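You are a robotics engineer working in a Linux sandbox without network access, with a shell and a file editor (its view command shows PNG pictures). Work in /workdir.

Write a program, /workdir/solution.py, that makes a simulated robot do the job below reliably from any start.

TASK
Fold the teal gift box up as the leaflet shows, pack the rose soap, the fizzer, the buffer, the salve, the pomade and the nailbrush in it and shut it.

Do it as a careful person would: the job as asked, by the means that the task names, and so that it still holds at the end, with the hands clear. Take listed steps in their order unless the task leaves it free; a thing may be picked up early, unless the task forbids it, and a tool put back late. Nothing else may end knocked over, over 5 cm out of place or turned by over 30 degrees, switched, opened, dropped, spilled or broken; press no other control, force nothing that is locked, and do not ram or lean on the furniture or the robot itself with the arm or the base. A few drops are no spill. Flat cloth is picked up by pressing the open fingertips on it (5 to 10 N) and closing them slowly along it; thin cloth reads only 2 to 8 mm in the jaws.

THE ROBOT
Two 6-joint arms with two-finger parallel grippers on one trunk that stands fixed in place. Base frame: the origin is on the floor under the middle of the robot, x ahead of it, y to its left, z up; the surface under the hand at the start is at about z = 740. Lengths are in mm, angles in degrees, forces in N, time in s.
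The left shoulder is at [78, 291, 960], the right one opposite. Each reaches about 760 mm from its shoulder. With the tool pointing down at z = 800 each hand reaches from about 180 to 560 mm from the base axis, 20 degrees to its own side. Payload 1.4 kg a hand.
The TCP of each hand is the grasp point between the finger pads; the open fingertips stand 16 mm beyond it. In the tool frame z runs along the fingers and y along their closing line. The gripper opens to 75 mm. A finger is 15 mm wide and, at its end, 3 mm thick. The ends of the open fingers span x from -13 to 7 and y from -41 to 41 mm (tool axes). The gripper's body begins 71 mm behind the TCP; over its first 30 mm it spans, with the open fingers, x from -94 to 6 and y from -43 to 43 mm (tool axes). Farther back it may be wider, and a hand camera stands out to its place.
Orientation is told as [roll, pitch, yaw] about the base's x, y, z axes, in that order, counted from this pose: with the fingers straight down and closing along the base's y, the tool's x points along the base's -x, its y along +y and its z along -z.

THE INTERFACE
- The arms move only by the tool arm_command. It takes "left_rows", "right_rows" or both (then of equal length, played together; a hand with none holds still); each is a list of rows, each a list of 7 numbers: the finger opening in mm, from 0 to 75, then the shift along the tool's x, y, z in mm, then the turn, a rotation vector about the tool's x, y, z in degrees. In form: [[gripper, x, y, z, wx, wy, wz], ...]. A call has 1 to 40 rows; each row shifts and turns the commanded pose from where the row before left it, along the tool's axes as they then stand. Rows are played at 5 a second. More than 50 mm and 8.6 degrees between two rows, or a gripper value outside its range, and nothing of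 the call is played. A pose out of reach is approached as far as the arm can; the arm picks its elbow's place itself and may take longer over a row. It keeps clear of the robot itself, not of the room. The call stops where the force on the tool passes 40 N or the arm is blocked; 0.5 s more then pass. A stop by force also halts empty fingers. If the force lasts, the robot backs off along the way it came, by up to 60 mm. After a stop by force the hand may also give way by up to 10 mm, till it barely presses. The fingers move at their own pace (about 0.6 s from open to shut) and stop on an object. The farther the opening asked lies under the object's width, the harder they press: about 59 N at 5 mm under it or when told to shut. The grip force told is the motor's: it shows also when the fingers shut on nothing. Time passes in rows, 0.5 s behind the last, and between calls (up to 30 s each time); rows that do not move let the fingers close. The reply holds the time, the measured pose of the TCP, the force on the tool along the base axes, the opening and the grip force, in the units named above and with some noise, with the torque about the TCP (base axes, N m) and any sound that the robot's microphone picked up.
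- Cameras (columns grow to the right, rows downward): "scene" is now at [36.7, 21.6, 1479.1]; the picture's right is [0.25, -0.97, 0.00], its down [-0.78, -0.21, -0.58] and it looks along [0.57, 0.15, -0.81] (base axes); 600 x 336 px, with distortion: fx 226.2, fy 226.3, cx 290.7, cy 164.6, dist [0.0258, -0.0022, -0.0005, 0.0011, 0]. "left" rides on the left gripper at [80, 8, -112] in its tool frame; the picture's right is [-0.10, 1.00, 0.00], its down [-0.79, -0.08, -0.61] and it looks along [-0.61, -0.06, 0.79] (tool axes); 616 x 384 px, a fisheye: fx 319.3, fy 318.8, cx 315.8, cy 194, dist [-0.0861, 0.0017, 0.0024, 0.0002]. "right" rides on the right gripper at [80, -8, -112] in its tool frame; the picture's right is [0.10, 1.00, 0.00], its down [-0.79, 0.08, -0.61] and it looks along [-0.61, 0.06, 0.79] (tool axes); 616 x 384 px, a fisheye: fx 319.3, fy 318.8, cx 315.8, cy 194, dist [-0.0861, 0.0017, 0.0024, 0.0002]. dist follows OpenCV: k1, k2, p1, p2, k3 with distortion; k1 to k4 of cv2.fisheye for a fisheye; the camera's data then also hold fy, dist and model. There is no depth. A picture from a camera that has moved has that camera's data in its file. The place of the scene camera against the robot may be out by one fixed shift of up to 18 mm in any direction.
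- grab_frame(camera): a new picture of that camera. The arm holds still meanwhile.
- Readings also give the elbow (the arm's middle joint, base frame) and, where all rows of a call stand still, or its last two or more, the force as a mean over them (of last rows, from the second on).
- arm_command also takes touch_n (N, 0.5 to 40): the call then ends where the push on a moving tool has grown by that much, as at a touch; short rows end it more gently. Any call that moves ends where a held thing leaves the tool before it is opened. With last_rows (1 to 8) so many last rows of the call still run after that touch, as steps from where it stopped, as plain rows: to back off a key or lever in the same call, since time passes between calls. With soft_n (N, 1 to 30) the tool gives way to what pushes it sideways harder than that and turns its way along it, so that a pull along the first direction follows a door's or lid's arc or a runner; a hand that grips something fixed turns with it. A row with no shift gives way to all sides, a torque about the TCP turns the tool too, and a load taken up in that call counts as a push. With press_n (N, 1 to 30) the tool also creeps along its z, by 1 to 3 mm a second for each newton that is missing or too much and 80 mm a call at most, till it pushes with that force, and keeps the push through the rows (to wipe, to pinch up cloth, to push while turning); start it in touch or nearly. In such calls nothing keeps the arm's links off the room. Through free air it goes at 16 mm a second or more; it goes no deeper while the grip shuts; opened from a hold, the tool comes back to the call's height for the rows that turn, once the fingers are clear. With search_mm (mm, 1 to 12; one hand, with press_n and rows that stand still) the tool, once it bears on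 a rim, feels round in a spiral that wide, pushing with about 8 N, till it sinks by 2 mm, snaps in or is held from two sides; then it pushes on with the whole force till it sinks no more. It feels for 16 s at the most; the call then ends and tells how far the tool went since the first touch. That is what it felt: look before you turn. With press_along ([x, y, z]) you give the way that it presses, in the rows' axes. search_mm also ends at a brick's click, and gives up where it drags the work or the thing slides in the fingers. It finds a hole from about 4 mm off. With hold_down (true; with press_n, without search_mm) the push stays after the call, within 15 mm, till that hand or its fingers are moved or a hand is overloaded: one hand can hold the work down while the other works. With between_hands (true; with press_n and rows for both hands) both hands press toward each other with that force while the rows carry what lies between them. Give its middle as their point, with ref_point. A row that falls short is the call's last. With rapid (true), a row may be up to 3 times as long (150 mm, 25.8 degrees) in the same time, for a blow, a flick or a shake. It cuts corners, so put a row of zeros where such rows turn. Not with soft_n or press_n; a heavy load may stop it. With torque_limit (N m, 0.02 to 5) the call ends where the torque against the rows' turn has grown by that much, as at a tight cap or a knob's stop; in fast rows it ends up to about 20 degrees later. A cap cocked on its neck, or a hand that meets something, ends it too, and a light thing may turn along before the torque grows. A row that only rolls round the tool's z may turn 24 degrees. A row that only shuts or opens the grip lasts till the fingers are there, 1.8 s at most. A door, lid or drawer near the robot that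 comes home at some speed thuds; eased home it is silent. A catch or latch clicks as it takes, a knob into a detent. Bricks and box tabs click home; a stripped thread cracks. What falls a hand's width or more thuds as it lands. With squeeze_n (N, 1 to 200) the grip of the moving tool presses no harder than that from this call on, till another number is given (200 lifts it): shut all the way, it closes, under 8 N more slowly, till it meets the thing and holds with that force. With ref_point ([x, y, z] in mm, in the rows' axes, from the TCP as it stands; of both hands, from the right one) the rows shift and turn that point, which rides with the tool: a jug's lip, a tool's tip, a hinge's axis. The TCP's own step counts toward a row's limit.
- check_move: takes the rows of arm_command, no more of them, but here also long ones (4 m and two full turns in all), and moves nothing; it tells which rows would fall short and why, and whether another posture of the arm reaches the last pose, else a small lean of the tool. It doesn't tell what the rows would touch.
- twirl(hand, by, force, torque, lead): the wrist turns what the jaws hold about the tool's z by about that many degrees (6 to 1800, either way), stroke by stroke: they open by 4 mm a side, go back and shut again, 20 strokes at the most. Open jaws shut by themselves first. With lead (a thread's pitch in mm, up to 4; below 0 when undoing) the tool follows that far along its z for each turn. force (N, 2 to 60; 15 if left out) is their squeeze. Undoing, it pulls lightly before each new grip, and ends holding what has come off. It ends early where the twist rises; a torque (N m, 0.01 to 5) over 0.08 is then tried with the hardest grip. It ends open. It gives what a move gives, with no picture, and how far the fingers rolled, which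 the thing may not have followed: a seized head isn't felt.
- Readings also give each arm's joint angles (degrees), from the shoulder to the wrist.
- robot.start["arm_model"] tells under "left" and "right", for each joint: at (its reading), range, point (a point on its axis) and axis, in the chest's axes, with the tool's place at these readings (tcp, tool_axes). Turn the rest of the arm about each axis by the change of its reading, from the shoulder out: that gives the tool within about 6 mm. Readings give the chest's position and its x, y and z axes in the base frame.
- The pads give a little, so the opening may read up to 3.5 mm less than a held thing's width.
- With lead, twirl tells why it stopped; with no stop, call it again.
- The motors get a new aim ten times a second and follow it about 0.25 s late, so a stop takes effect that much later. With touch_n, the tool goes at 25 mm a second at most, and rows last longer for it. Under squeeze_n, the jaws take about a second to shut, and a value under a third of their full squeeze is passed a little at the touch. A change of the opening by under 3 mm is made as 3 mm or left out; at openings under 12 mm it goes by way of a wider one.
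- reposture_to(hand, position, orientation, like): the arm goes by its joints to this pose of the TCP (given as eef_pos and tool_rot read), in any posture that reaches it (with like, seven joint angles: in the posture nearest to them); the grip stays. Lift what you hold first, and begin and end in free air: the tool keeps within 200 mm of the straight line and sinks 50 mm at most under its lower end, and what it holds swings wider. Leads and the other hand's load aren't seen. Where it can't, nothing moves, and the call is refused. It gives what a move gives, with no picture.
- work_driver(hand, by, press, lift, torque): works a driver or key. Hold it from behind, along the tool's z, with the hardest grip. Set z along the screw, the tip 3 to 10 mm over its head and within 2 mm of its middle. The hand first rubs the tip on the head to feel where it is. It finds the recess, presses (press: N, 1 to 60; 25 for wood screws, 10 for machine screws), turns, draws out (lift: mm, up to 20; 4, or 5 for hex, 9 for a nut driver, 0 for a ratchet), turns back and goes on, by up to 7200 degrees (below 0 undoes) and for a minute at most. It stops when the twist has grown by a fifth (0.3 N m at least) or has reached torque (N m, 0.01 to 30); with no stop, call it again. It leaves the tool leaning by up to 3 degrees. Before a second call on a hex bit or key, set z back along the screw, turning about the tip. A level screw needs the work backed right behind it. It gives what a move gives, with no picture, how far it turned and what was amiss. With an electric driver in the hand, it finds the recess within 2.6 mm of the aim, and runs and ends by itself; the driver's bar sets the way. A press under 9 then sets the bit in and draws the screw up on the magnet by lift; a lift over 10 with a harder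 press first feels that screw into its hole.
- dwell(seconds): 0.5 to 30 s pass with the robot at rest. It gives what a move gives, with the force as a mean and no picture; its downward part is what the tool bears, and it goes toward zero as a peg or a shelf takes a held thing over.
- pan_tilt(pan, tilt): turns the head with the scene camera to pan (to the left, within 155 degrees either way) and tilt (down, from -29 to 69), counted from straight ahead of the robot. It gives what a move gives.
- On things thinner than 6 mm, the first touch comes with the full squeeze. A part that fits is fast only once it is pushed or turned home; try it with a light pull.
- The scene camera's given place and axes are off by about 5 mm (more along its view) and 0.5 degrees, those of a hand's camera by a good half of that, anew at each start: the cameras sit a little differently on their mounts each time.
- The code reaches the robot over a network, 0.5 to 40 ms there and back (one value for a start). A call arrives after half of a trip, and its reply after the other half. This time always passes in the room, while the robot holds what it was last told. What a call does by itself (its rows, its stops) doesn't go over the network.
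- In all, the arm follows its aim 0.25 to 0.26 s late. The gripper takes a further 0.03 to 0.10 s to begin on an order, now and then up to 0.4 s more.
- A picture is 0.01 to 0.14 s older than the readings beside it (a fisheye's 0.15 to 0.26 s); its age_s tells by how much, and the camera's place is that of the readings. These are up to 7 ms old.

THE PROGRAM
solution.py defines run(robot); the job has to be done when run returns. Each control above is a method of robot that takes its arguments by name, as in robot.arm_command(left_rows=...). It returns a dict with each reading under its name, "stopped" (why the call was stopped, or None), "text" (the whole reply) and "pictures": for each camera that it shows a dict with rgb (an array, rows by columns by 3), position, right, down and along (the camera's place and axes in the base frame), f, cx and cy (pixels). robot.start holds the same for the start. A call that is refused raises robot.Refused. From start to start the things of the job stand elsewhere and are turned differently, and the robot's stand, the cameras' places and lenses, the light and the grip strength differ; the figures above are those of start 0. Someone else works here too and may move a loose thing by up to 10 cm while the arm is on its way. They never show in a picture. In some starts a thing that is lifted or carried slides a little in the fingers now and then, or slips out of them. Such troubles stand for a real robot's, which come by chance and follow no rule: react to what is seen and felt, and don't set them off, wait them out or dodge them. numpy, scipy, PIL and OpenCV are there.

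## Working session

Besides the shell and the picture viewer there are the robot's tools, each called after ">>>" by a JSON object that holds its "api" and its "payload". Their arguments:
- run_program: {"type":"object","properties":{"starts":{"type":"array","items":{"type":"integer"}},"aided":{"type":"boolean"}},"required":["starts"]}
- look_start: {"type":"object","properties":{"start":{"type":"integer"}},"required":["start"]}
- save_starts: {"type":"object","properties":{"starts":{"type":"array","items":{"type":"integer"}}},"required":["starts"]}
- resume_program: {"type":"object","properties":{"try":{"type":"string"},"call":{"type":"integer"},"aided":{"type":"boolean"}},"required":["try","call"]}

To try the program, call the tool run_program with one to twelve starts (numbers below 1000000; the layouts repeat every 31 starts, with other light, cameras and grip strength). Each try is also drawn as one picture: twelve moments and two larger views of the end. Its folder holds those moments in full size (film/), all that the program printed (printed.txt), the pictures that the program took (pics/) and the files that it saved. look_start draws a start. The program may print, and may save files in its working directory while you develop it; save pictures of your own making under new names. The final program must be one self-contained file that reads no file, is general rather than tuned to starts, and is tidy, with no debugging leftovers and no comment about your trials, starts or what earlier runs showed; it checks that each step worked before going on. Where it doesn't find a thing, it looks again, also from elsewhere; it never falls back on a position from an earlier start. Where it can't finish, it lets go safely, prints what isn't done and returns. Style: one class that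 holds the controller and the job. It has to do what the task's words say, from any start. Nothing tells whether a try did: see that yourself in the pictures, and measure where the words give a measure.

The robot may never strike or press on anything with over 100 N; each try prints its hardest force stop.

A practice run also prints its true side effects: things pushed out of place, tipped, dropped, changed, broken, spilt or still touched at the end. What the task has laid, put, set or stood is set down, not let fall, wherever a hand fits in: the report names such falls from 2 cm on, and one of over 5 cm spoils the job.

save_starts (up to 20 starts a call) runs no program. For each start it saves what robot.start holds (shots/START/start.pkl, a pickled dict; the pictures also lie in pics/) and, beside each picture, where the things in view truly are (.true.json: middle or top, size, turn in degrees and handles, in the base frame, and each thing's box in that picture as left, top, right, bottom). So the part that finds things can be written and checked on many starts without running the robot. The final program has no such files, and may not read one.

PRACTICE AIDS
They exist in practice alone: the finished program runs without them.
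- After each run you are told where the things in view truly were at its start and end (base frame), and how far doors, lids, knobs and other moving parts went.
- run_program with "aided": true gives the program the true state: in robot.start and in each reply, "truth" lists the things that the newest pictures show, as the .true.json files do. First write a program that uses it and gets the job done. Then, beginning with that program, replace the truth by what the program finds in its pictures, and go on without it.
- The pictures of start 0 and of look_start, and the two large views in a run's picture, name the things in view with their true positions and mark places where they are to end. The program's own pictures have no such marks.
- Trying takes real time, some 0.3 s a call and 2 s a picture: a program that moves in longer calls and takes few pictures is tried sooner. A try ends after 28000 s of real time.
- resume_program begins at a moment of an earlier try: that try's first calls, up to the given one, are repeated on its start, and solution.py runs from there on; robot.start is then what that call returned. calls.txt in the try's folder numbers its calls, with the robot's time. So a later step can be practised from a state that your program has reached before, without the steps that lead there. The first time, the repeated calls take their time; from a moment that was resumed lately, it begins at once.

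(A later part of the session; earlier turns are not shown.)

```bash
cd /workdir && cat src/d_fold.py
```

```text
    # ----------------------------------------------------------------- folding

    def slant(self, hand, *spots):
        """Finger and camera directions, in the box frame, for work at some spots.

        The tool leans toward its shoulder, no more than it must.
        """
        out = place(self.box, np.mean(spots, 0)) - SHOULDER[hand]
        out = self.box[:3, :3].T @ unit(out * [1, 1, 0])
        slants = [(out * sin(lean) - EZ * cos(lean), -out) for lean in range(0, 45, 4)]
        spots = [spot + z * EZ for spot in spots for z in (0, 70)]
        return max(slants, key=lambda s: min(18, *(self.margin(hand, spot, *s) for spot in spots)))

    def hold(self, hand, spot, force, slant=None):
        """Press the box to the table with a fingertip."""
        spot = np.array([*spot, CARD])
        slant = slant or self.slant(hand, spot)
        self.hover(hand, spot + 75 * EZ, *slant, opening=0.0)
        self.look(hand)
        self.add_reach(hand, spot + 5 * EZ, *slant, step=10.0)
        self.reach(hand, spot, *slant, push=-force * EZ, step=2.0)

    def withdraw(self, *hands):
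        for hand in hands:
            self.lift(hand)
        self.park(*hands)

    def station(self, name):
        """Where the box is within reach for a part of the work, with as much of it on the table
        as that allows."""
        (least, most, y), mirror = STATIONS[name], SIDE[self.lid_hand]
        x = max(np.clip(self.table.edge + 112, least, most), self.table.edge + 48)
        return frame(np.diag([1.0, mirror, 1.0]), [x, y * mirror + self.nudge, TABLE])

    def slide_blank(self, station):
        """Slide the blank to a station, with a fingertip of each hand pressed on it."""
        spots = {self.front_hand: CARD * EZ - 25 * EY, self.lid_hand: CARD * EZ + 190 * EY}
        goal = self.station(station)
        for _ in range(6):
            self.find_box()
            start = self.box
            ways = {hand: place(goal, spot) - place(start, spot) for hand, spot in spots.items()}
            far = max(np.linalg.norm(way) for way in ways.values())
            if far < 12:
                return
            slants = {}
            for hand, spot in spots.items():
                slants[hand] = self.slant(hand, spot, spot + 1.2 * ways[hand] @ start[:3, :3])
                self.hover(hand, spot + 70 * EZ, *slants[hand], opening=0.0)
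            for hand, spot in spots.items():
                self.look(hand)
                self.reach(hand, spot + 4 * EZ, *slants[hand], step=10.0)
            for hand, spot in spots.items():
                self.add_reach(hand, spot, *slants[hand], push=-7 * EZ, step=1.6)
            self.play()
            twist = turn_vector(goal[:3, :3] @ start[:3, :3].T)
            for hand, spot in spots.items():
                first = self.pose(hand, q=self.arms[hand].goal)[0] - place(start, spot)
                pull = 4 * ways[hand] / max(np.linalg.norm(ways[hand]), 15)
                self.add_line(hand, push=pull * 0.99 - 7 * EZ)
                for t in np.linspace(0, 1.15 + 7 / far, int(far / 8) + 3)[1:]:
                    middle = start[:3, 3] * (1 - t) + goal[:3, 3] * t
                    box = frame(turn(twist * t) @ start[:3, :3], middle)
                    self.add_line(hand, place(box, spot) + first)
            self.play()
            for hand in spots:
                self.add_line(hand, self.pose(hand)[0] + 3 * EZ, push=np.zeros(3))
            self.play()
            for hand in spots:
                self.lift(hand)
            self.box = goal
        raise RuntimeError("the blank does not slide into place")

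    @staticmethod
    def pinch_pose(plan, roll, gap, height=0.0, back=None):
        """One fingertip stands back from a crease; the other is rolled up about it."""
        outward, tilt = plan.panel.outward, plan.twist * max(roll - 10, 0)
        across = outward * cos(roll) + EZ * sin(roll)
        along = (outward * sin(roll) - EZ * cos(roll)) * cos(tilt) + plan.side * sin(tilt)
        height += CARD / 2 + 2 * sin(roll) + 4 * abs(sin(tilt))
        anchor = plan.spot - (back or plan.back) * outward + height * EZ
        return anchor, along, plan.side, -across * gap / 2

    @staticmethod
    def pinch_gap(plan, roll, angle):
        """The opening at which such a pinch holds its panel at an angle."""
        ahead = angle - roll
        if ahead < 90:
            return plan.back * cos(roll) + plan.panel.length * cos(ahead) + CARD / 2 * sin(ahead)
        return (CARD / 2 + plan.back * sin(angle) + CARD * cos(angle)) / sin(ahead)

    def elbow_room(self, hand, name, plan):
        """How far the opened hand stays from the other raised panels at the end of a pinch."""
        q = self.solve(hand, *self.box_pose(self.box, *self.pinch_pose(plan, plan.roll, 35)))
        if q is None:
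            return -99.0
        spheres = arm_spheres(hand, q, self.arms[hand].cal, 35)
        card = card_points(panel_frames(self.box, self.angles))
        others = EDGES.carried[EDGES.owners, CREASES.index(name)] == 0
        card = card[others & (card[:, 2] > TABLE + 10), None]
        return (np.linalg.norm(spheres[:, :3] - card, axis=2) - spheres[:, 3]).min(initial=10.0)

    def pinches(self, hand, name, goal, skew):
        """The pinches within reach along a crease, with the hand askew to it by some degrees."""
        panel, angle = PANELS[name], max(self.angles[name], 0.0)
        tangent = np.cross(EZ, panel.outward)
        for shift, way, twist in product(range(-36, 37, 18), (1, -1), (0, -0.5, 0.5)):
            for roll in range(58 if angle < LOW else 46, 9, -4):
                plan = SimpleNamespace(panel=panel, angle=angle, twist=twist, roll=roll)
                plan.side = turn(skew * EZ) @ tangent * way
                plan.spot = panel.crease + shift * tangent
                plan.back, plan.goal, plan.limit = 5.0, roll + angle, goal
                if angle >= LOW:
                    back = (panel.length - 12) * sin(goal - roll) / sin(roll)
                    plan.back, plan.goal = min(back, 48.0, 68 - panel.length * cos(angle)), goal
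                poses = [ABOVE, (-6, 70, 8), (10, 70, 15), (roll, 70)]
                poses.append((roll, self.pinch_gap(plan, roll, plan.goal)))
                worst = min(self.margin(hand, *self.pinch_pose(plan, *pose)) for pose in poses)
                if worst > 2:
                    room = self.elbow_room(hand, name, plan)
                    plan.merit = roll + room + 0.1 * min(worst, 20)
                    plan.merit -= 0.02 * abs(shift) + 6 * abs(twist)
                    yield plan
                    if room > 8 or roll <= 46:
                        break

    def plan_pinch(self, hand, name, goal, liked):
        """The pinch in which the hand can roll farthest, rather with its camera on a liked side."""
        for skew in (0, 4, -4, 9, -9):
            plans = list(self.pinches(hand, name, goal, skew))
            if plans:
                return max(plans, key=lambda plan: plan.merit + 5 * plan.side @ liked)
        self.nudge = np.clip(self.nudge + 14 * SIDE[hand], -42, 42)
        raise RuntimeError(f"the {name} is out of reach")

    def pinch(self, hand, plan):
        """Pin the card at a crease with one finger and fold the panel up with the other.

        Gives the angle that the panel was folded to.
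        """
        pose, gap_at = partial(self.pinch_pose, plan), partial(self.pinch_gap, plan)
        width = gap_at(0, plan.angle)
        gap = min(75.0, width + 10)
        level, above = -np.degrees(plan.dip / gap), 8 + plan.panel.length * sin(plan.angle)
        self.add_reach(hand, *pose(level, gap, above), opening=gap, step=10.0)
        self.reach(hand, *pose(level, gap, 7), step=10.0)
        self.settle(hand, 2.5)
        self.add_reach(hand, *pose(level, gap), push=-4.0 * EZ, step=1.2)
        self.reach(hand, *pose(level, gap), push=-20.0 * EZ, step=6.0)
        roll = self.pry(hand, plan) if plan.angle < LOW else self.bend_over(hand, plan, level)
        held = self.opening(hand)
        reached = min(np.arange(roll, 180.0), key=lambda angle: abs(gap_at(roll, angle) - held - 4))
        self.add_line(hand, push=-11.0 * EZ)
        for gap in np.linspace(held, 70, 8)[1:]:
            self.add_reach(hand, *pose(roll, gap), opening=gap, push=-5.0 * EZ * (gap < 70))
        self.add_reach(hand, *pose(max(roll - 10, 10), 70, 15))
        self.reach(hand, *pose(*ABOVE), opening=75.0)
        return 0.0 if plan.angle < 15 and held < width - 16 else reached

    def pry(self, hand, plan):
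        """Take a low panel between its crease and its edge, and roll it up."""
        pose = partial(self.pinch_pose, plan)
        if plan.squeeze > 15:
            plan.back = 0.0  # so hard a squeeze draws the pinning fingertip into the crease
        width = self.pinch_gap(plan, 0, plan.angle)
        least = self.pinch_gap(plan, plan.roll, plan.limit) - 2 if plan.angle >= 15 else 0.0
        asked, level = np.clip(least, width - 20, width - 8), -np.degrees(plan.dip / (width - 2))
        self.reach(hand, *pose(level, width - 2), opening=asked, squeeze=plan.squeeze)
        self.wait()
        for roll in np.minimum([2, 15, 30, 45, 60], plan.roll):
            squeeze = min(plan.squeeze, 15.0)
            self.reach(hand, *pose(roll, self.opening(hand) + 2), step=4.5, squeeze=squeeze)
            lost = plan.angle < 15 and self.opening(hand) < width - 15
            if roll == plan.roll or lost:
                return roll

    def bend_over(self, hand, plan, level):
        """Close the fingers while rolling, so that the outer one pushes a raised panel over."""
        closing = 8.0
        for roll in np.minimum([level, 3, 8, 14, 21, 28, 35, 42] + [50] * 6, plan.roll):
            gap = self.opening(hand)
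            angle = plan.goal if roll == plan.roll else min(plan.goal, roll + 78)
            asked = max(gap - closing - 10, self.pinch_gap(plan, roll, angle) - 4)
            pose = self.pinch_pose(plan, roll, max(gap - closing, asked) + 2)
            self.reach(hand, *pose, opening=asked, push=-20.0 * EZ, step=4.0, squeeze=13.0)
            closing = np.clip(gap - self.opening(hand), 0, 8)
            wedged = np.hypot(*self.reading[hand + "_force"][:2]) > 12
            if roll == plan.roll and (closing < 1 or wedged):
                break
        return roll

    def fold(self, hand, name, rest, limit, slack=4):
        """Fold a panel over, at most to limit, until it stays within slack of the angle rest."""
        side, misses, station = EZ, 0, self.box[:3, 3]
        for _ in range(12):
            angle = self.angles[name]
            goal = min(limit if angle > 50 else 125, 18 + rest / self.set_share)
            plan = self.plan_pinch(hand, name, goal, side)
            if side @ plan.side < 0.5:
                side = plan.side
                self.hover(hand, *self.pinch_pose(plan, *ABOVE), opening=75.0)
                self.look(hand, name)
                continue
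            if angle > rest - slack:
                break
            if np.linalg.norm(self.box[:3, 3] - station) > 45:
                raise RuntimeError("the box has slid away")
            plan.dip, plan.squeeze = PRIES[misses % len(PRIES)] if angle < 8 else (1.6, 24.0)
            reached = self.pinch(hand, plan)
            self.angles[name] = max(angle, (reached - 18) * self.set_share)
            self.look(hand, name)
            if reached > goal - 6 and angle >= LOW:
                self.set_share = float(np.clip(self.angles[name] / (goal - 18), 0.5, 0.9))
            misses += self.angles[name] < angle + 3
            if self.angles[name] > rest - slack or goal == limit < reached + 8:
                break
        if self.angles[name] < rest - 20:
            raise RuntimeError(f"the {name} does not stay up")

    def fold_side_wall(self, name):
        self.slide_blank(name)
        self.fold(self.front_hand, name, 84, 143, slack=8)

    def ear_pose(self, name, angle, height=0.0):
        """The fingers stand astride an ear, which is turned to an angle."""
        panel = PANELS[name]
        wall = (self.angles[panel.parent] + 86) / 2
        T = panel_frames(np.eye(4), {**self.angles, name: angle, panel.parent: wall})[name]
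        way = np.sign(panel.crease[0])
        side = way * (panel.outward * cos(max(angle, 20)) - way * EX * sin(max(angle, 20)))
        top = place(T, [144 * way, *panel.crease[1:]] + 38 * panel.outward)
        return top + height * EZ, -EZ, side, 19 * EZ - 6 * side

    def fold_ear(self, hand, name):
        """Turn an ear in between the nearly shut fingers, which spares the wall that bears it."""
        pose = partial(self.ear_pose, name)
        self.hover(hand, *pose(30, 40), opening=60.0)
        self.look(hand, name)
        for goal in (147, 152, 156):
            angle = max(self.angles[name], 0.0)
            if angle > 62:
                return
            self.add_reach(hand, *pose(angle, 25), opening=70.0)
            self.reach(hand, *pose(angle), step=8.0)
            self.settle(hand, 5.0)
            self.grip(hand, 5.0)
            for now in np.linspace(angle, goal, 16):
                self.add_reach(hand, *pose(now))
            self.play()
            for now in np.linspace(goal, 75, 8):
                self.add_reach(hand, *pose(now), opening=5.0 if now > 115 else 18.0)
            self.reach(hand, *pose(75, 45), opening=50.0, step=8.0)
            self.angles[name] = 72.0
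            self.look(hand, name)
        raise RuntimeError(f"the {name} does not stay in")

    def fold_ears(self):
        self.slide_blank("ears")
        for end, hand, y in (("front", self.front_hand, 200), ("back", self.lid_hand, -160)):
            self.hold(OTHER[hand], (0, y), 12.0)
            for side in ("far", "near"):
                self.fold_ear(hand, f"{side} {end} ear")
            self.withdraw(*SIDE)
```

```bash
cd /workdir && cat src/b_motion.py && sed -n 1,215p src/a_head.py
```

```text
class BoxPacker:
    """The two-arm controller and the job.  A step that cannot be done raises RuntimeError."""

    def __init__(self, robot):
        self.robot = robot
        self.reading = robot.start
        self.arms = {}
        for hand in SIDE:
            self.arms[hand] = SimpleNamespace(cal=CAL_MEAN.copy(), opening=75.0, box=None)
            self.resync(hand)
        self.head = np.eye(4)  # correction of the scene camera's given place
        self.casts = {}  # each camera's colour cast
        self.box = np.eye(4)  # mirrored when the lid lies to the robot's right
        self.angles = dict.fromkeys(CREASES, 0.0)
        self.worked = set()  # creases that the present step may have changed
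        self.nudge = 0.0  # shift of the present step's station toward a hand that fell short
        self.clicks = 0
        self.locked = {}  # angles that the tabs have fixed
        self.front_hand, self.lid_hand = "right", "left"
        self.items = [SimpleNamespace(**dict(zip(ITEM_FIELDS, row)), packed=False) for row in ITEMS]
        self.load = None  # the hand that carries an item, and where it took it
        self.table = None
        self.set_share = 0.68  # share of a fold beyond its elastic range that the card keeps

    # ------------------------------------------------------------------ motion

    def joints(self, hand):
        """Joint readings, made finer by the tool's pose, less what a push bends the arm by."""
        angles = Rotation.from_euler("xyz", self.reading[hand + "_tool_rot"], degrees=True)
        R = angles.as_matrix() @ np.diag([-1.0, 1.0, -1.0])
        fine = inverse_kinematics(hand, np.array(self.reading[hand + "_eef_pos"]), R)
        read = np.delete(self.reading[hand + "_joint angles"], 2)
        read = read if fine is None else np.clip(fine, read - 0.05, read + 0.05)
        return read - self.arms[hand].bend

    def opening(self, hand):
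        return self.reading[hand + "_opening"]

    def resync(self, hand):
        """Take the measured pose as the commanded one."""
        arm = self.arms[hand]
        arm.bend, arm.doubtful = np.zeros(6), True
        arm.goal = self.joints(hand)
        arm.command = forward_kinematics(hand, arm.goal)[:2]
        arm.lead, arm.push, arm.point, arm.queue = np.zeros(6), np.zeros(3), TIP, []

    def abandon(self, hand):
        """Drop a hand's queued moves; its command and its push stay as they are."""
        arm = self.arms[hand]
        arm.goal, arm.lead, arm.queue = self.joints(hand), np.zeros(6), []

    def feel_command(self, hand):
        """After a stop, find the exact command again: moving joints trail it by their friction."""
        arm = self.arms[hand]
        if arm.doubtful:
            arm.doubtful = False
            trails, goal = [], arm.goal
            for way in (1, -1):
                self.add_goal(hand, goal + (way + 1) * JOINT_FRICTION * [1, -1, 1, -1, 1, 1])
                self.play()
                trails.append(inverse_kinematics(hand, *arm.command) - self.joints(hand))
            q = inverse_kinematics(hand, *arm.command) - np.mean(trails, 0)
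            arm.command = forward_kinematics(hand, q)[:2]

    def pose(self, hand, point=TIP, q=None):
        """Where a point of the tool is, and the tool's axes."""
        p, R, _ = true_pose(hand, self.joints(hand) if q is None else q, self.arms[hand].cal)
        return p + R @ point, R

    def solve(self, hand, p, R, point=TIP):
        return true_joints(hand, p - R @ point, R, self.arms[hand].cal)

    def spheres(self, hand, q=None):
        q = self.joints(hand) if q is None else q
        return arm_spheres(hand, q, self.arms[hand].cal, self.opening(hand))

    def add_row(self, hand):
        """Queue the command that holds the goal against friction and gives the wanted push."""
        arm = self.arms[hand]
        p, R, places, axes = forward_kinematics(hand, arm.goal)
        torque = np.cross(axes, p + R @ arm.point - places) @ arm.push / 1000
        arm.bend = torque * JOINT_GIVE
        q = arm.goal + arm.lead + arm.bend + np.degrees(torque / JOINT_STIFFNESS)
        p, R = forward_kinematics(hand, np.clip(q, JOINT_LOW, JOINT_HIGH))[:2]
        arm.queue.append((arm.opening, p, R))

    def add_goal(self, hand, q):
        arm = self.arms[hand]
        step = q - arm.goal
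        limit = np.maximum(JOINT_FRICTION, abs(arm.lead) - 0.1 * abs(step))
        arm.lead = np.clip(arm.lead + 3 * step, -limit, limit)
        arm.goal = q
        self.add_row(hand)

    def add_line(self, hand, p=None, R=None, point=None, opening=None, push=None, step=15.0):
        """Queue a straight move of a point of the tool; what is not given stays as it is."""
        arm = self.arms[hand]
        arm.point = arm.point if point is None else point
        arm.opening = arm.opening if opening is None else float(np.clip(opening, 0, 75))
        p0, R0 = self.pose(hand, arm.point, arm.goal)
        push0 = arm.push
        shift = np.zeros(3) if p is None else p - p0
        twist = np.zeros(3) if R is None else turn_vector(R0.T @ R)
        more = np.zeros(3) if push is None else push - push0
        rows = [shift / step, twist / min(4, step / 2), more / min(4, step / 2)]
        count = int(np.linalg.norm(rows, axis=1).max()) + 1
        for t in np.arange(1, count + 1) / count:
            q = self.solve(hand, p0 + shift * t, R0 @ turn(twist * t), arm.point)
            if joint_margin(q) < -5:
                self.play()
                raise RuntimeError(f"the {hand} hand cannot reach")
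            arm.push = push0 + more * t
            self.add_goal(hand, q)

    def next_rows(self, hand):
        """The rows that lead through as many of the queued poses as one call takes."""
        arm, rows = self.arms[hand], []
        while len(rows) < min(40, len(arm.queue)):
            (p, R), (opening, p1, R1) = arm.command, arm.queue[len(rows)]
            shift, twist = R.T @ (p1 - p), turn_vector(R.T @ R1)
            parts = max(1, np.linalg.norm(shift) / 48, np.linalg.norm(twist) / 8.4)
            arm.command = p + R @ shift / parts, R @ turn(twist / parts)
            if parts > 1:
                arm.queue.insert(len(rows), (opening, *arm.command))
            rows.append(np.r_[opening, shift / parts, twist / parts].tolist())
        return rows

    def heed(self, reply):
        """Take in a reply.  A stop by force can come with any; it resets both hands' commands."""
        self.reading = {**self.reading, **reply}
        self.clicks += reply["text"].count("click")
        if reply["stopped"] and "left the tool" not in reply["text"]:
            for hand in SIDE:
                self.resync(hand)
            raise RuntimeError(reply["stopped"])
        return reply

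    def play(self, **options):
        """Send the queued moves of both arms, and check that they were carried out."""
        while any(arm.queue for arm in self.arms.values()):
            commands = [(arm, arm.command) for arm in self.arms.values()]
            rows = {hand: self.next_rows(hand) for hand in SIDE if self.arms[hand].queue}
            done = max(map(len, rows.values()))
            for hand, own in rows.items():
                own += [[own[-1][0]] + [0.0] * 6] * (done - len(own))
            named = {hand + "_rows": own for hand, own in rows.items()}
            try:
                text = self.heed(self.robot.arm_command(**named, **options))["text"]
            except self.robot.Refused as refusal:
                for arm, command in commands:
                    arm.command, arm.queue = command, []
                raise RuntimeError(refusal) from refusal
            emptied = re.search(r"stopped in row (\d+).*left the tool", text)
            if emptied:
                done = int(emptied[1]) - 1
            elif "short by" in text:
                for hand, arm in self.arms.items():
                    self.abandon(hand)
                    arm.doubtful |= hand in rows
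                    if hand in rows and np.linalg.norm(arm.push) < 4:
                        self.resync(hand)
                raise RuntimeError("an arm fell short of its way")
            for hand, arm in self.arms.items():
                arm.queue = arm.queue[done:]
                if emptied:
                    arm.command = forward_kinematics(hand, self.joints(hand) + arm.bend)[:2]
                    arm.doubtful = True
                    self.add_row(hand)

    def grip(self, hand, opening, squeeze=15.0):
        self.arms[hand].opening = float(np.clip(opening, 0, 75))
        self.add_row(hand)
        self.play(squeeze_n=squeeze)

    def move(self, hand, *where, squeeze=None, **how):
        self.add_line(hand, *where, **how)
        self.play(**({"squeeze_n": squeeze} if squeeze else {}))

    def wait(self, seconds=0.5):
        self.heed(self.robot.dwell(seconds=seconds))

    def settle(self, hand, tolerance=1.2):
        """Take out what friction has left between the goal and the arm."""
        arm = self.arms[hand]
        for _ in range(3):
            miss = self.pose(hand)[0] - self.pose(hand, q=arm.goal)[0]
            if np.linalg.norm(miss) < tolerance:
                break
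            error = arm.goal - self.joints(hand)
            way = np.sign(error)
            lead = way * np.clip(way * arm.lead + abs(error), 0.7 * JOINT_FRICTION, 3.0)
            arm.lead = np.where(abs(error) < 0.07, arm.lead, lead)
            self.add_row(hand)
            self.play()

    def insist(self, hand, limit, tolerance=2.5):
        """Push harder, up to a limit, until the tool is at its goal.  Tells if it got there."""
        arm = self.arms[hand]
        for last in (False, False, False, False, True):
            miss = self.pose(hand, arm.point, arm.goal)[0] - self.pose(hand, arm.point)[0]
            if last or np.linalg.norm(miss) < tolerance:
                return np.linalg.norm(miss) < tolerance
            p, R, places, axes = forward_kinematics(hand, arm.goal)
            levers = np.cross(axes, p + R @ arm.point - places)
            push = arm.push + np.linalg.solve(levers.T / JOINT_STIFFNESS @ levers, 1000 * miss)
            self.move(hand, push=push * min(1.0, limit / np.linalg.norm(push)), step=3.0)

    def headroom(self, hand, q, height, card):
        """How far the hand is above a height over the table, above the box and above the deck."""
        spheres = self.spheres(hand, q)[:-12]
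        x, y, z, radius = *place(np.linalg.inv(self.box), spheres[:, :3]).T, spheres[:, 3]
        under = (abs(card[:, 1:2] - y) < radius + 25) & (abs(x) < radius + 125)
        floor = np.maximum(height, (under * card[:, 2:]).max(0) + 22)
        floor = np.maximum(floor, (spheres[:, 0] - radius < DECK_X) * (DECK_Z + 22 - TABLE))
        return (z - radius - floor).min()

    def add_swing(self, hand, goal, height=60.0, opening=None):
        """Queue a move by the joints, arched so that the hand passes over everything."""
        if joint_margin(goal) < 0:
            raise RuntimeError(f"the {hand} hand cannot reach")
        arm = self.arms[hand]
        arm.opening = arm.opening if opening is None else opening
        card = card_points(panel_frames(np.eye(4), self.angles))
        count = int(abs((goal - arm.goal) / [3.0, 3.0, 4.0, 5.0, 5.0, 6.0]).max() * 1.3) + 2
        t, up = np.linspace(0, 1, count + 1), np.array([0.0, -1.0, 0.0, 0.0, 0.0, 0.0])
        path = arm.goal + np.outer(t - 0.06 * sin(360 * t), goal - arm.goal)
        needed = [
            next((a for a in range(45) if self.headroom(hand, q + a * up, height, card) > 0), 45)
            for q in path
        ]
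        arch = (needed - 2.5 * count * abs(t - t[:, None])).max(1)
        rise = [path[0] + a * up for a in np.arange(2.5, arch[1], 2.5)]
        fall = [goal + a * up for a in np.arange(0, max(arch[-2], 1), 2.5)[::-1]]
        for q in (*rise, *(path + np.outer(arch, up))[1:-1], *fall):
            self.add_goal(hand, q)

    def park(self, *hands):
        for hand in hands:
            if abs(self.arms[hand].goal - PARKED).max() > 0.01:
                self.add_swing(hand, PARKED, 100.0)
        self.play()
        for hand in hands:
            self.feel_command(hand)

    @staticmethod
    def box_pose(box, at, along, side, offset=np.zeros(3)):
        """Room pose for a pose in the box frame; offset leads from the tip to the point meant."""
        B = box[:3, :3]
        R = tool_axes(B @ along, B @ side)
        return place(box, at), R, TIP + R.T @ B @ offset

    def add_reach(self, hand, *pose, push=None, **how):
        """Queue a straight move in the box frame, as this hand last saw the box."""
        box = self.arms[hand].box
        push = None if push is None else box[:3, :3] @ push
        self.add_line(hand, *self.box_pose(box, *pose), push=push, **how)

    def reach(self, hand, *pose, squeeze=None, **how):
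        self.add_reach(hand, *pose, **how)
        self.play(**({"squeeze_n": squeeze} if squeeze else {}))

    def hover(self, hand, *pose, height=60.0, opening=None):
        self.arms[hand].box = self.box
        self.add_swing(hand, self.solve(hand, *self.box_pose(self.box, *pose)), height, opening)
        self.play()

    def margin(self, hand, *pose):
        return joint_margin(self.solve(hand, *self.box_pose(self.box, *pose)))

    def in_box(self, hand):
        """Where the tool's working point is in the box frame."""
        arm = self.arms[hand]
        return place(np.linalg.inv(arm.box), self.pose(hand, arm.point)[0])

    def lift(self, hand, height=75.0):
        """Stop pressing and go straight up."""
        arm = self.arms[hand]
        self.add_line(hand, push=np.zeros(3))
        p = self.pose(hand, arm.point, arm.goal)[0]
        self.move(hand, np.r_[p[:2], max(p[2], TABLE + height)], step=12.0)

"""Fold the teal mailer box, pack the six toiletries in it and shut it.

Lengths are in mm, angles in degrees, forces in N.  The box frame has its origin under
the middle of the box's floor, x away from the robot, y toward the lid and z up.
"""
import re
from contextlib import suppress
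from functools import partial
from itertools import product
from types import SimpleNamespace

import cv2
import numpy as np
from scipy.optimize import least_squares
from scipy.spatial.transform import Rotation

EX, EY, EZ = np.eye(3)
TABLE = 740.0
DECK_X, DECK_Z = 180.0, 893.0  # front edge of the robot's deck
DECK_TINT = np.array([0.0, 0.0, 0.06])  # its grey is a little blue
SIDE = {"left": 1.0, "right": -1.0}
SHOULDER = {hand: np.array([60.0, 300.0 * side, 960.0]) for hand, side in SIDE.items()}
OTHER = {"left": "right", "right": "left"}

TIP = np.array([0.0, 0.0, 16.0])  # between the fingertips, in tool axes
PAD = np.array([0.0, 0.0, 8.0])  # where the fingers hold an item
JOINT_LOW = np.array([-148.0, -88.0, 18.0, -88.0, 2.0, -118.0])
JOINT_HIGH = np.array([148.0, 118.0, 150.0, 88.0, 178.0, 118.0])
PARKED = np.array([-45.0, 5.0, 92.0, 75.0, 90.0, 0.0])
JOINT_FRICTION = np.array([0.28, 0.72, 0.55, 0.42, 0.40, 0.45])  # lag it causes
JOINT_STIFFNESS = np.array([80.0, 80.0, 80.0, 10.0, 10.0, 10.0])  # N m / rad
JOINT_GIVE = np.array([0.02, 0.02, 0.03, 0.55, 0.6, 0.6])  # degrees / N m, unseen by the motors
# Arm calibration: joint offsets, base shift, base tilt, sag, camera turn, camera shift.
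CAL_MEAN = np.r_[np.zeros(9), 0.0, -1.3, 0.06, 0.05, 0.4, 0.7, np.zeros(6)]
CAL_SPREAD = np.r_[[3.5] * 6, 25, 15, 15, 0.7, 0.7, 0.05, 0.1, 0.3, 0.5, [0.4] * 3, [4.0] * 3]

# An item's slot is its place in the box, ahead and to the left of the middle.  Its look is how
# it shows against the table from afar: lightness, red less green, blue less green, and strength.
# Its match is how well it stands out at least from near by; the shiny tin mirrors the table.
ITEM_FIELDS = "name", "length", "width", "height", "round", "slot", "look", "match"
ITEMS = [
    ("rose soap", 52, 34, 20, False, (0, -29), (0.19, 0.13, 0.21, 0.30), 0.33),
    ("fizzer", 36, 36, 20, False, (54, -35), (0.12, -0.02, 0.36, 0.32), 0.33),
    ("salve", 36, 36, 18, True, (-54, -35), (0.25, -0.05, 0.11, 0.23), 0.18),
    ("pomade", 42, 42, 19, True, (0, 33), (0.16, -0.15, 0.07, 0.30), 0.33),
    ("buffer", 56, 24, 20, False, (55, 28), (0.02, -0.19, 0.28, 0.31), 0.30),
    ("nailbrush", 60, 28, 13, False, (-55, 27), (-0.34, 0.03, -0.06, 0.17), 0.33),
]
LOOK_SPREAD = np.array([0.08, 0.025, 0.03, 0.04])
MAP = np.dstack(np.mgrid[150:900:2.5, -720:720:2.5])  # x and y of the table map's cells

# Where the box is worked on: its least x, the most at which the hands still reach, and its y.
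STATIONS = {
    "far wall": (372, 382, -44),
    "near wall": (410, 470, -40),
    "ears": (375, 386, -10),
    "inner wall": (380, 446, -10),
    "front wall": (380, 432, -10),
    "far wing": (396, 396, -105),
    "near wing": (400, 470, -105),
    "flap": (398, 440, -105),
    "lid": (390, 434, -80),
    "packing": (375, 434, 0),
}

DARK = 22.0  # colours cannot be told below this brightness
CARD = 3.0
GENTLE = 10.0  # squeeze on the items
ASIDE = 42.0  # x at which one hand works the front wall, to leave room for the other
# Ways to grip a flat panel: how much lower than the other the finger at its edge is, and squeeze.
PRIES = [(3.6, 13.0), (4.3, 13.0), (3.8, 22.0), (2.7, 13.0)]
# The lid's edges: the angle that each should rest at, and the most that it is folded by.
LID_EDGES = [("near wing", 93, 170), ("far wing", 93, 170), ("flap", 54, 108)]
LOW = 34.0  # a panel raised by less than this does not slide up a finger
ABOVE = 0.0, 75.0, 65.0, 45.0  # roll, opening, height and offset of a pinch held over its crease


def unit(v):
    v = np.asarray(v, float)
    return v / np.linalg.norm(v, axis=-1, keepdims=True)


def cos(a):
    return np.cos(np.radians(a))


def sin(a):
    return np.sin(np.radians(a))


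def turn(vector):
    """Matrix of a rotation vector."""
    return cv2.Rodrigues(np.radians(np.asarray(vector, float)))[0]


def turn_vector(matrix):
    return Rotation.from_matrix(matrix).as_rotvec(degrees=True)


def tool_axes(along, camera_side):
    """Tool orientation from the way the fingers point and the side its camera is on."""
    z = unit(along)
    x = unit(camera_side - np.dot(camera_side, z) * z)
    return np.column_stack([x, np.cross(z, x), z])


def frame(axes, origin):
    T = np.eye(4)
    T[:3, :3], T[:3, 3] = axes, origin
    return T


def place(T, points):
    return np.asarray(points, float) @ T[:3, :3].T + T[:3, 3]


def inverse_kinematics(hand, p, R):
    """Joint angles of the nominal arm for a TCP pose, None if it is too far."""
    s, x, z = SIDE[hand], R[:, 0], R[:, 2]
    wrist = p - 166.2 * z - 44.0 * x - SHOULDER[hand]
    azimuth = np.arctan2(wrist[1], wrist[0])
    out = np.array([np.cos(azimuth), np.sin(azimuth), 0.0])
    across = np.array([-out[1], out[0], 0.0])
    pitch = np.arctan2(z @ out, z[2]) % (2 * np.pi)
    r = wrist @ out - 73.9 * np.sin(pitch) - 20.0
    h = wrist[2] - 73.9 * np.cos(pitch)
    bend = (r * r + h * h - 264.0**2 - 252.2**2) / (2 * 264.0 * 252.2)
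    if abs(bend) > 1:
        return None
    elbow = np.arccos(bend)
    q2 = np.arctan2(r, h) - np.arctan2(252.2 * np.sin(elbow), 264.0 + 252.2 * bend)
    q3 = elbow + np.radians(13.76)
    lean = np.arcsin(np.clip(z @ across, -1, 1))
    link = out * np.sin(pitch) + EZ * np.cos(pitch)
    x0 = out * np.cos(pitch) - EZ * np.sin(pitch)
    y0 = across * np.cos(lean) - link * np.sin(lean)
    roll = np.arctan2(x @ y0, x @ x0)
    return np.degrees([-s * azimuth, q2, q3, pitch - q2 - q3, np.pi / 2 + s * lean, -s * roll])


def forward_kinematics(hand, q):
    """TCP, tool axes, joint places and joint axes of the nominal arm."""
    s = SIDE[hand]
    out = np.array([cos(q[0]), -s * sin(q[0]), 0.0])
    across = np.array([-out[1], out[0], 0.0])
    pitch = q[1] + q[2] + q[3]
    upper, fore, link, x0 = (
        out * sin(a) + EZ * cos(a) for a in (q[1], q[1] + q[2] - 13.76, pitch, pitch + 90)
    )
    foot = SHOULDER[hand]
    places = np.cumsum([foot, 20.0 * out, 264.0 * upper, 252.2 * fore, 73.9 * link, 0 * out], 0)
    lean = s * (q[4] - 90)
    z = link * cos(lean) + across * sin(lean)
    y0 = across * cos(lean) - link * sin(lean)
    x, y = x0 * cos(q[5]) - s * y0 * sin(q[5]), y0 * cos(q[5]) + s * x0 * sin(q[5])
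    axes = np.array([-s * EZ, across, across, across, -s * x0, -s * z])
    return places[4] + 166.2 * z + 44.0 * x, np.column_stack([x, y, z]), places, axes


def joint_errors(hand, q, cal):
    """True minus read joint angles: fixed offsets and the sag under the arm's weight."""
    _, R, places, axes = forward_kinematics(hand, q)
    middles = np.vstack([(places[1:4] + places[2:5]) / 2, places[4] + R @ [10.0, 0.0, 62.0]])
    weights = np.array([1.3, 0.9, 0.45, 1.15]) * 9.81e-3
    errors = cal[:6].copy()
    for j in range(1, 5):
        lever = weights[j - 1 :] @ (middles[j - 1 :] - places[j])
        errors[j] += cal[10 + j] * (lever[0] * axes[j, 1] - lever[1] * axes[j, 0])
    return errors


def true_pose(hand, q, cal):
    """Calibrated TCP, tool axes and joint places for joint readings."""
    p, R, places, _ = forward_kinematics(hand, q + joint_errors(hand, q, cal))
    tilt = turn([cal[9], cal[10], 0.0])
    T = frame(tilt, places[0] + cal[6:9] - tilt @ places[0])
    return place(T, p), tilt @ R, place(T, places)


def true_joints(hand, p, R, cal):
    """Joint readings that put the real TCP at a pose, None if it is too far."""
    tilt = turn([cal[9], cal[10], 0.0])
    foot = SHOULDER[hand]
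    q = inverse_kinematics(hand, tilt.T @ (p - foot - cal[6:9]) + foot, tilt.T @ R)
    return None if q is None else q - joint_errors(hand, q - cal[:6], cal)


def joint_margin(q):
    return -99.0 if q is None else min((q - JOINT_LOW).min(), (JOINT_HIGH - q).min())


def arm_spheres(hand, q, cal, opening):
    """Rows of x, y, z, radius that cover fingers, gripper, camera and arm."""
    s = SIDE[hand]
    spheres = []
    for back in (3, 10, 18, 27, 38, 52, 70):
        radius = 2.5 + 0.15 * back
        for x in np.linspace(9 - radius, radius - 5 - 0.69 * back, 2 if back < 15 else 4):
            y = opening / 2 + radius - 1
            spheres += [(x, y, 16 - back, radius), (x, -y, 16 - back, radius)]
    for y in np.linspace(-1, 1, 11) * (opening / 2 + 18):
        spheres += [(0, y, -70, 8), (-86, y, -66, 8)]
    spheres += [(x, y, -86, 17) for x in (-79, -56, -32, -9) for y in (-28, 0, 28)]
    spheres += [(-44, 0, z, 32) for z in (-112, -138, -164)]
    spheres += [(x, 8 * s, -127, 9) for x in range(0, 72, 12)] + [(88, 8 * s, -122, 22)]
    spheres = np.array(spheres, float)
    p, R, places = true_pose(hand, q, cal)
    spheres[:, :3] = spheres[:, :3] @ R.T + p
    motor = s * forward_kinematics(hand, q)[3][4]
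    links = [(*(places[4] + 50 * motor), 38), (*((places[3] + places[4]) / 2 + 30 * motor), 30)]
    links += [(*c, 40) for c in np.linspace(places[3], places[2], 8)]
    links += [(*c, 50) for c in np.linspace(places[2], places[1], 6)]
    return np.vstack([spheres, links])
```

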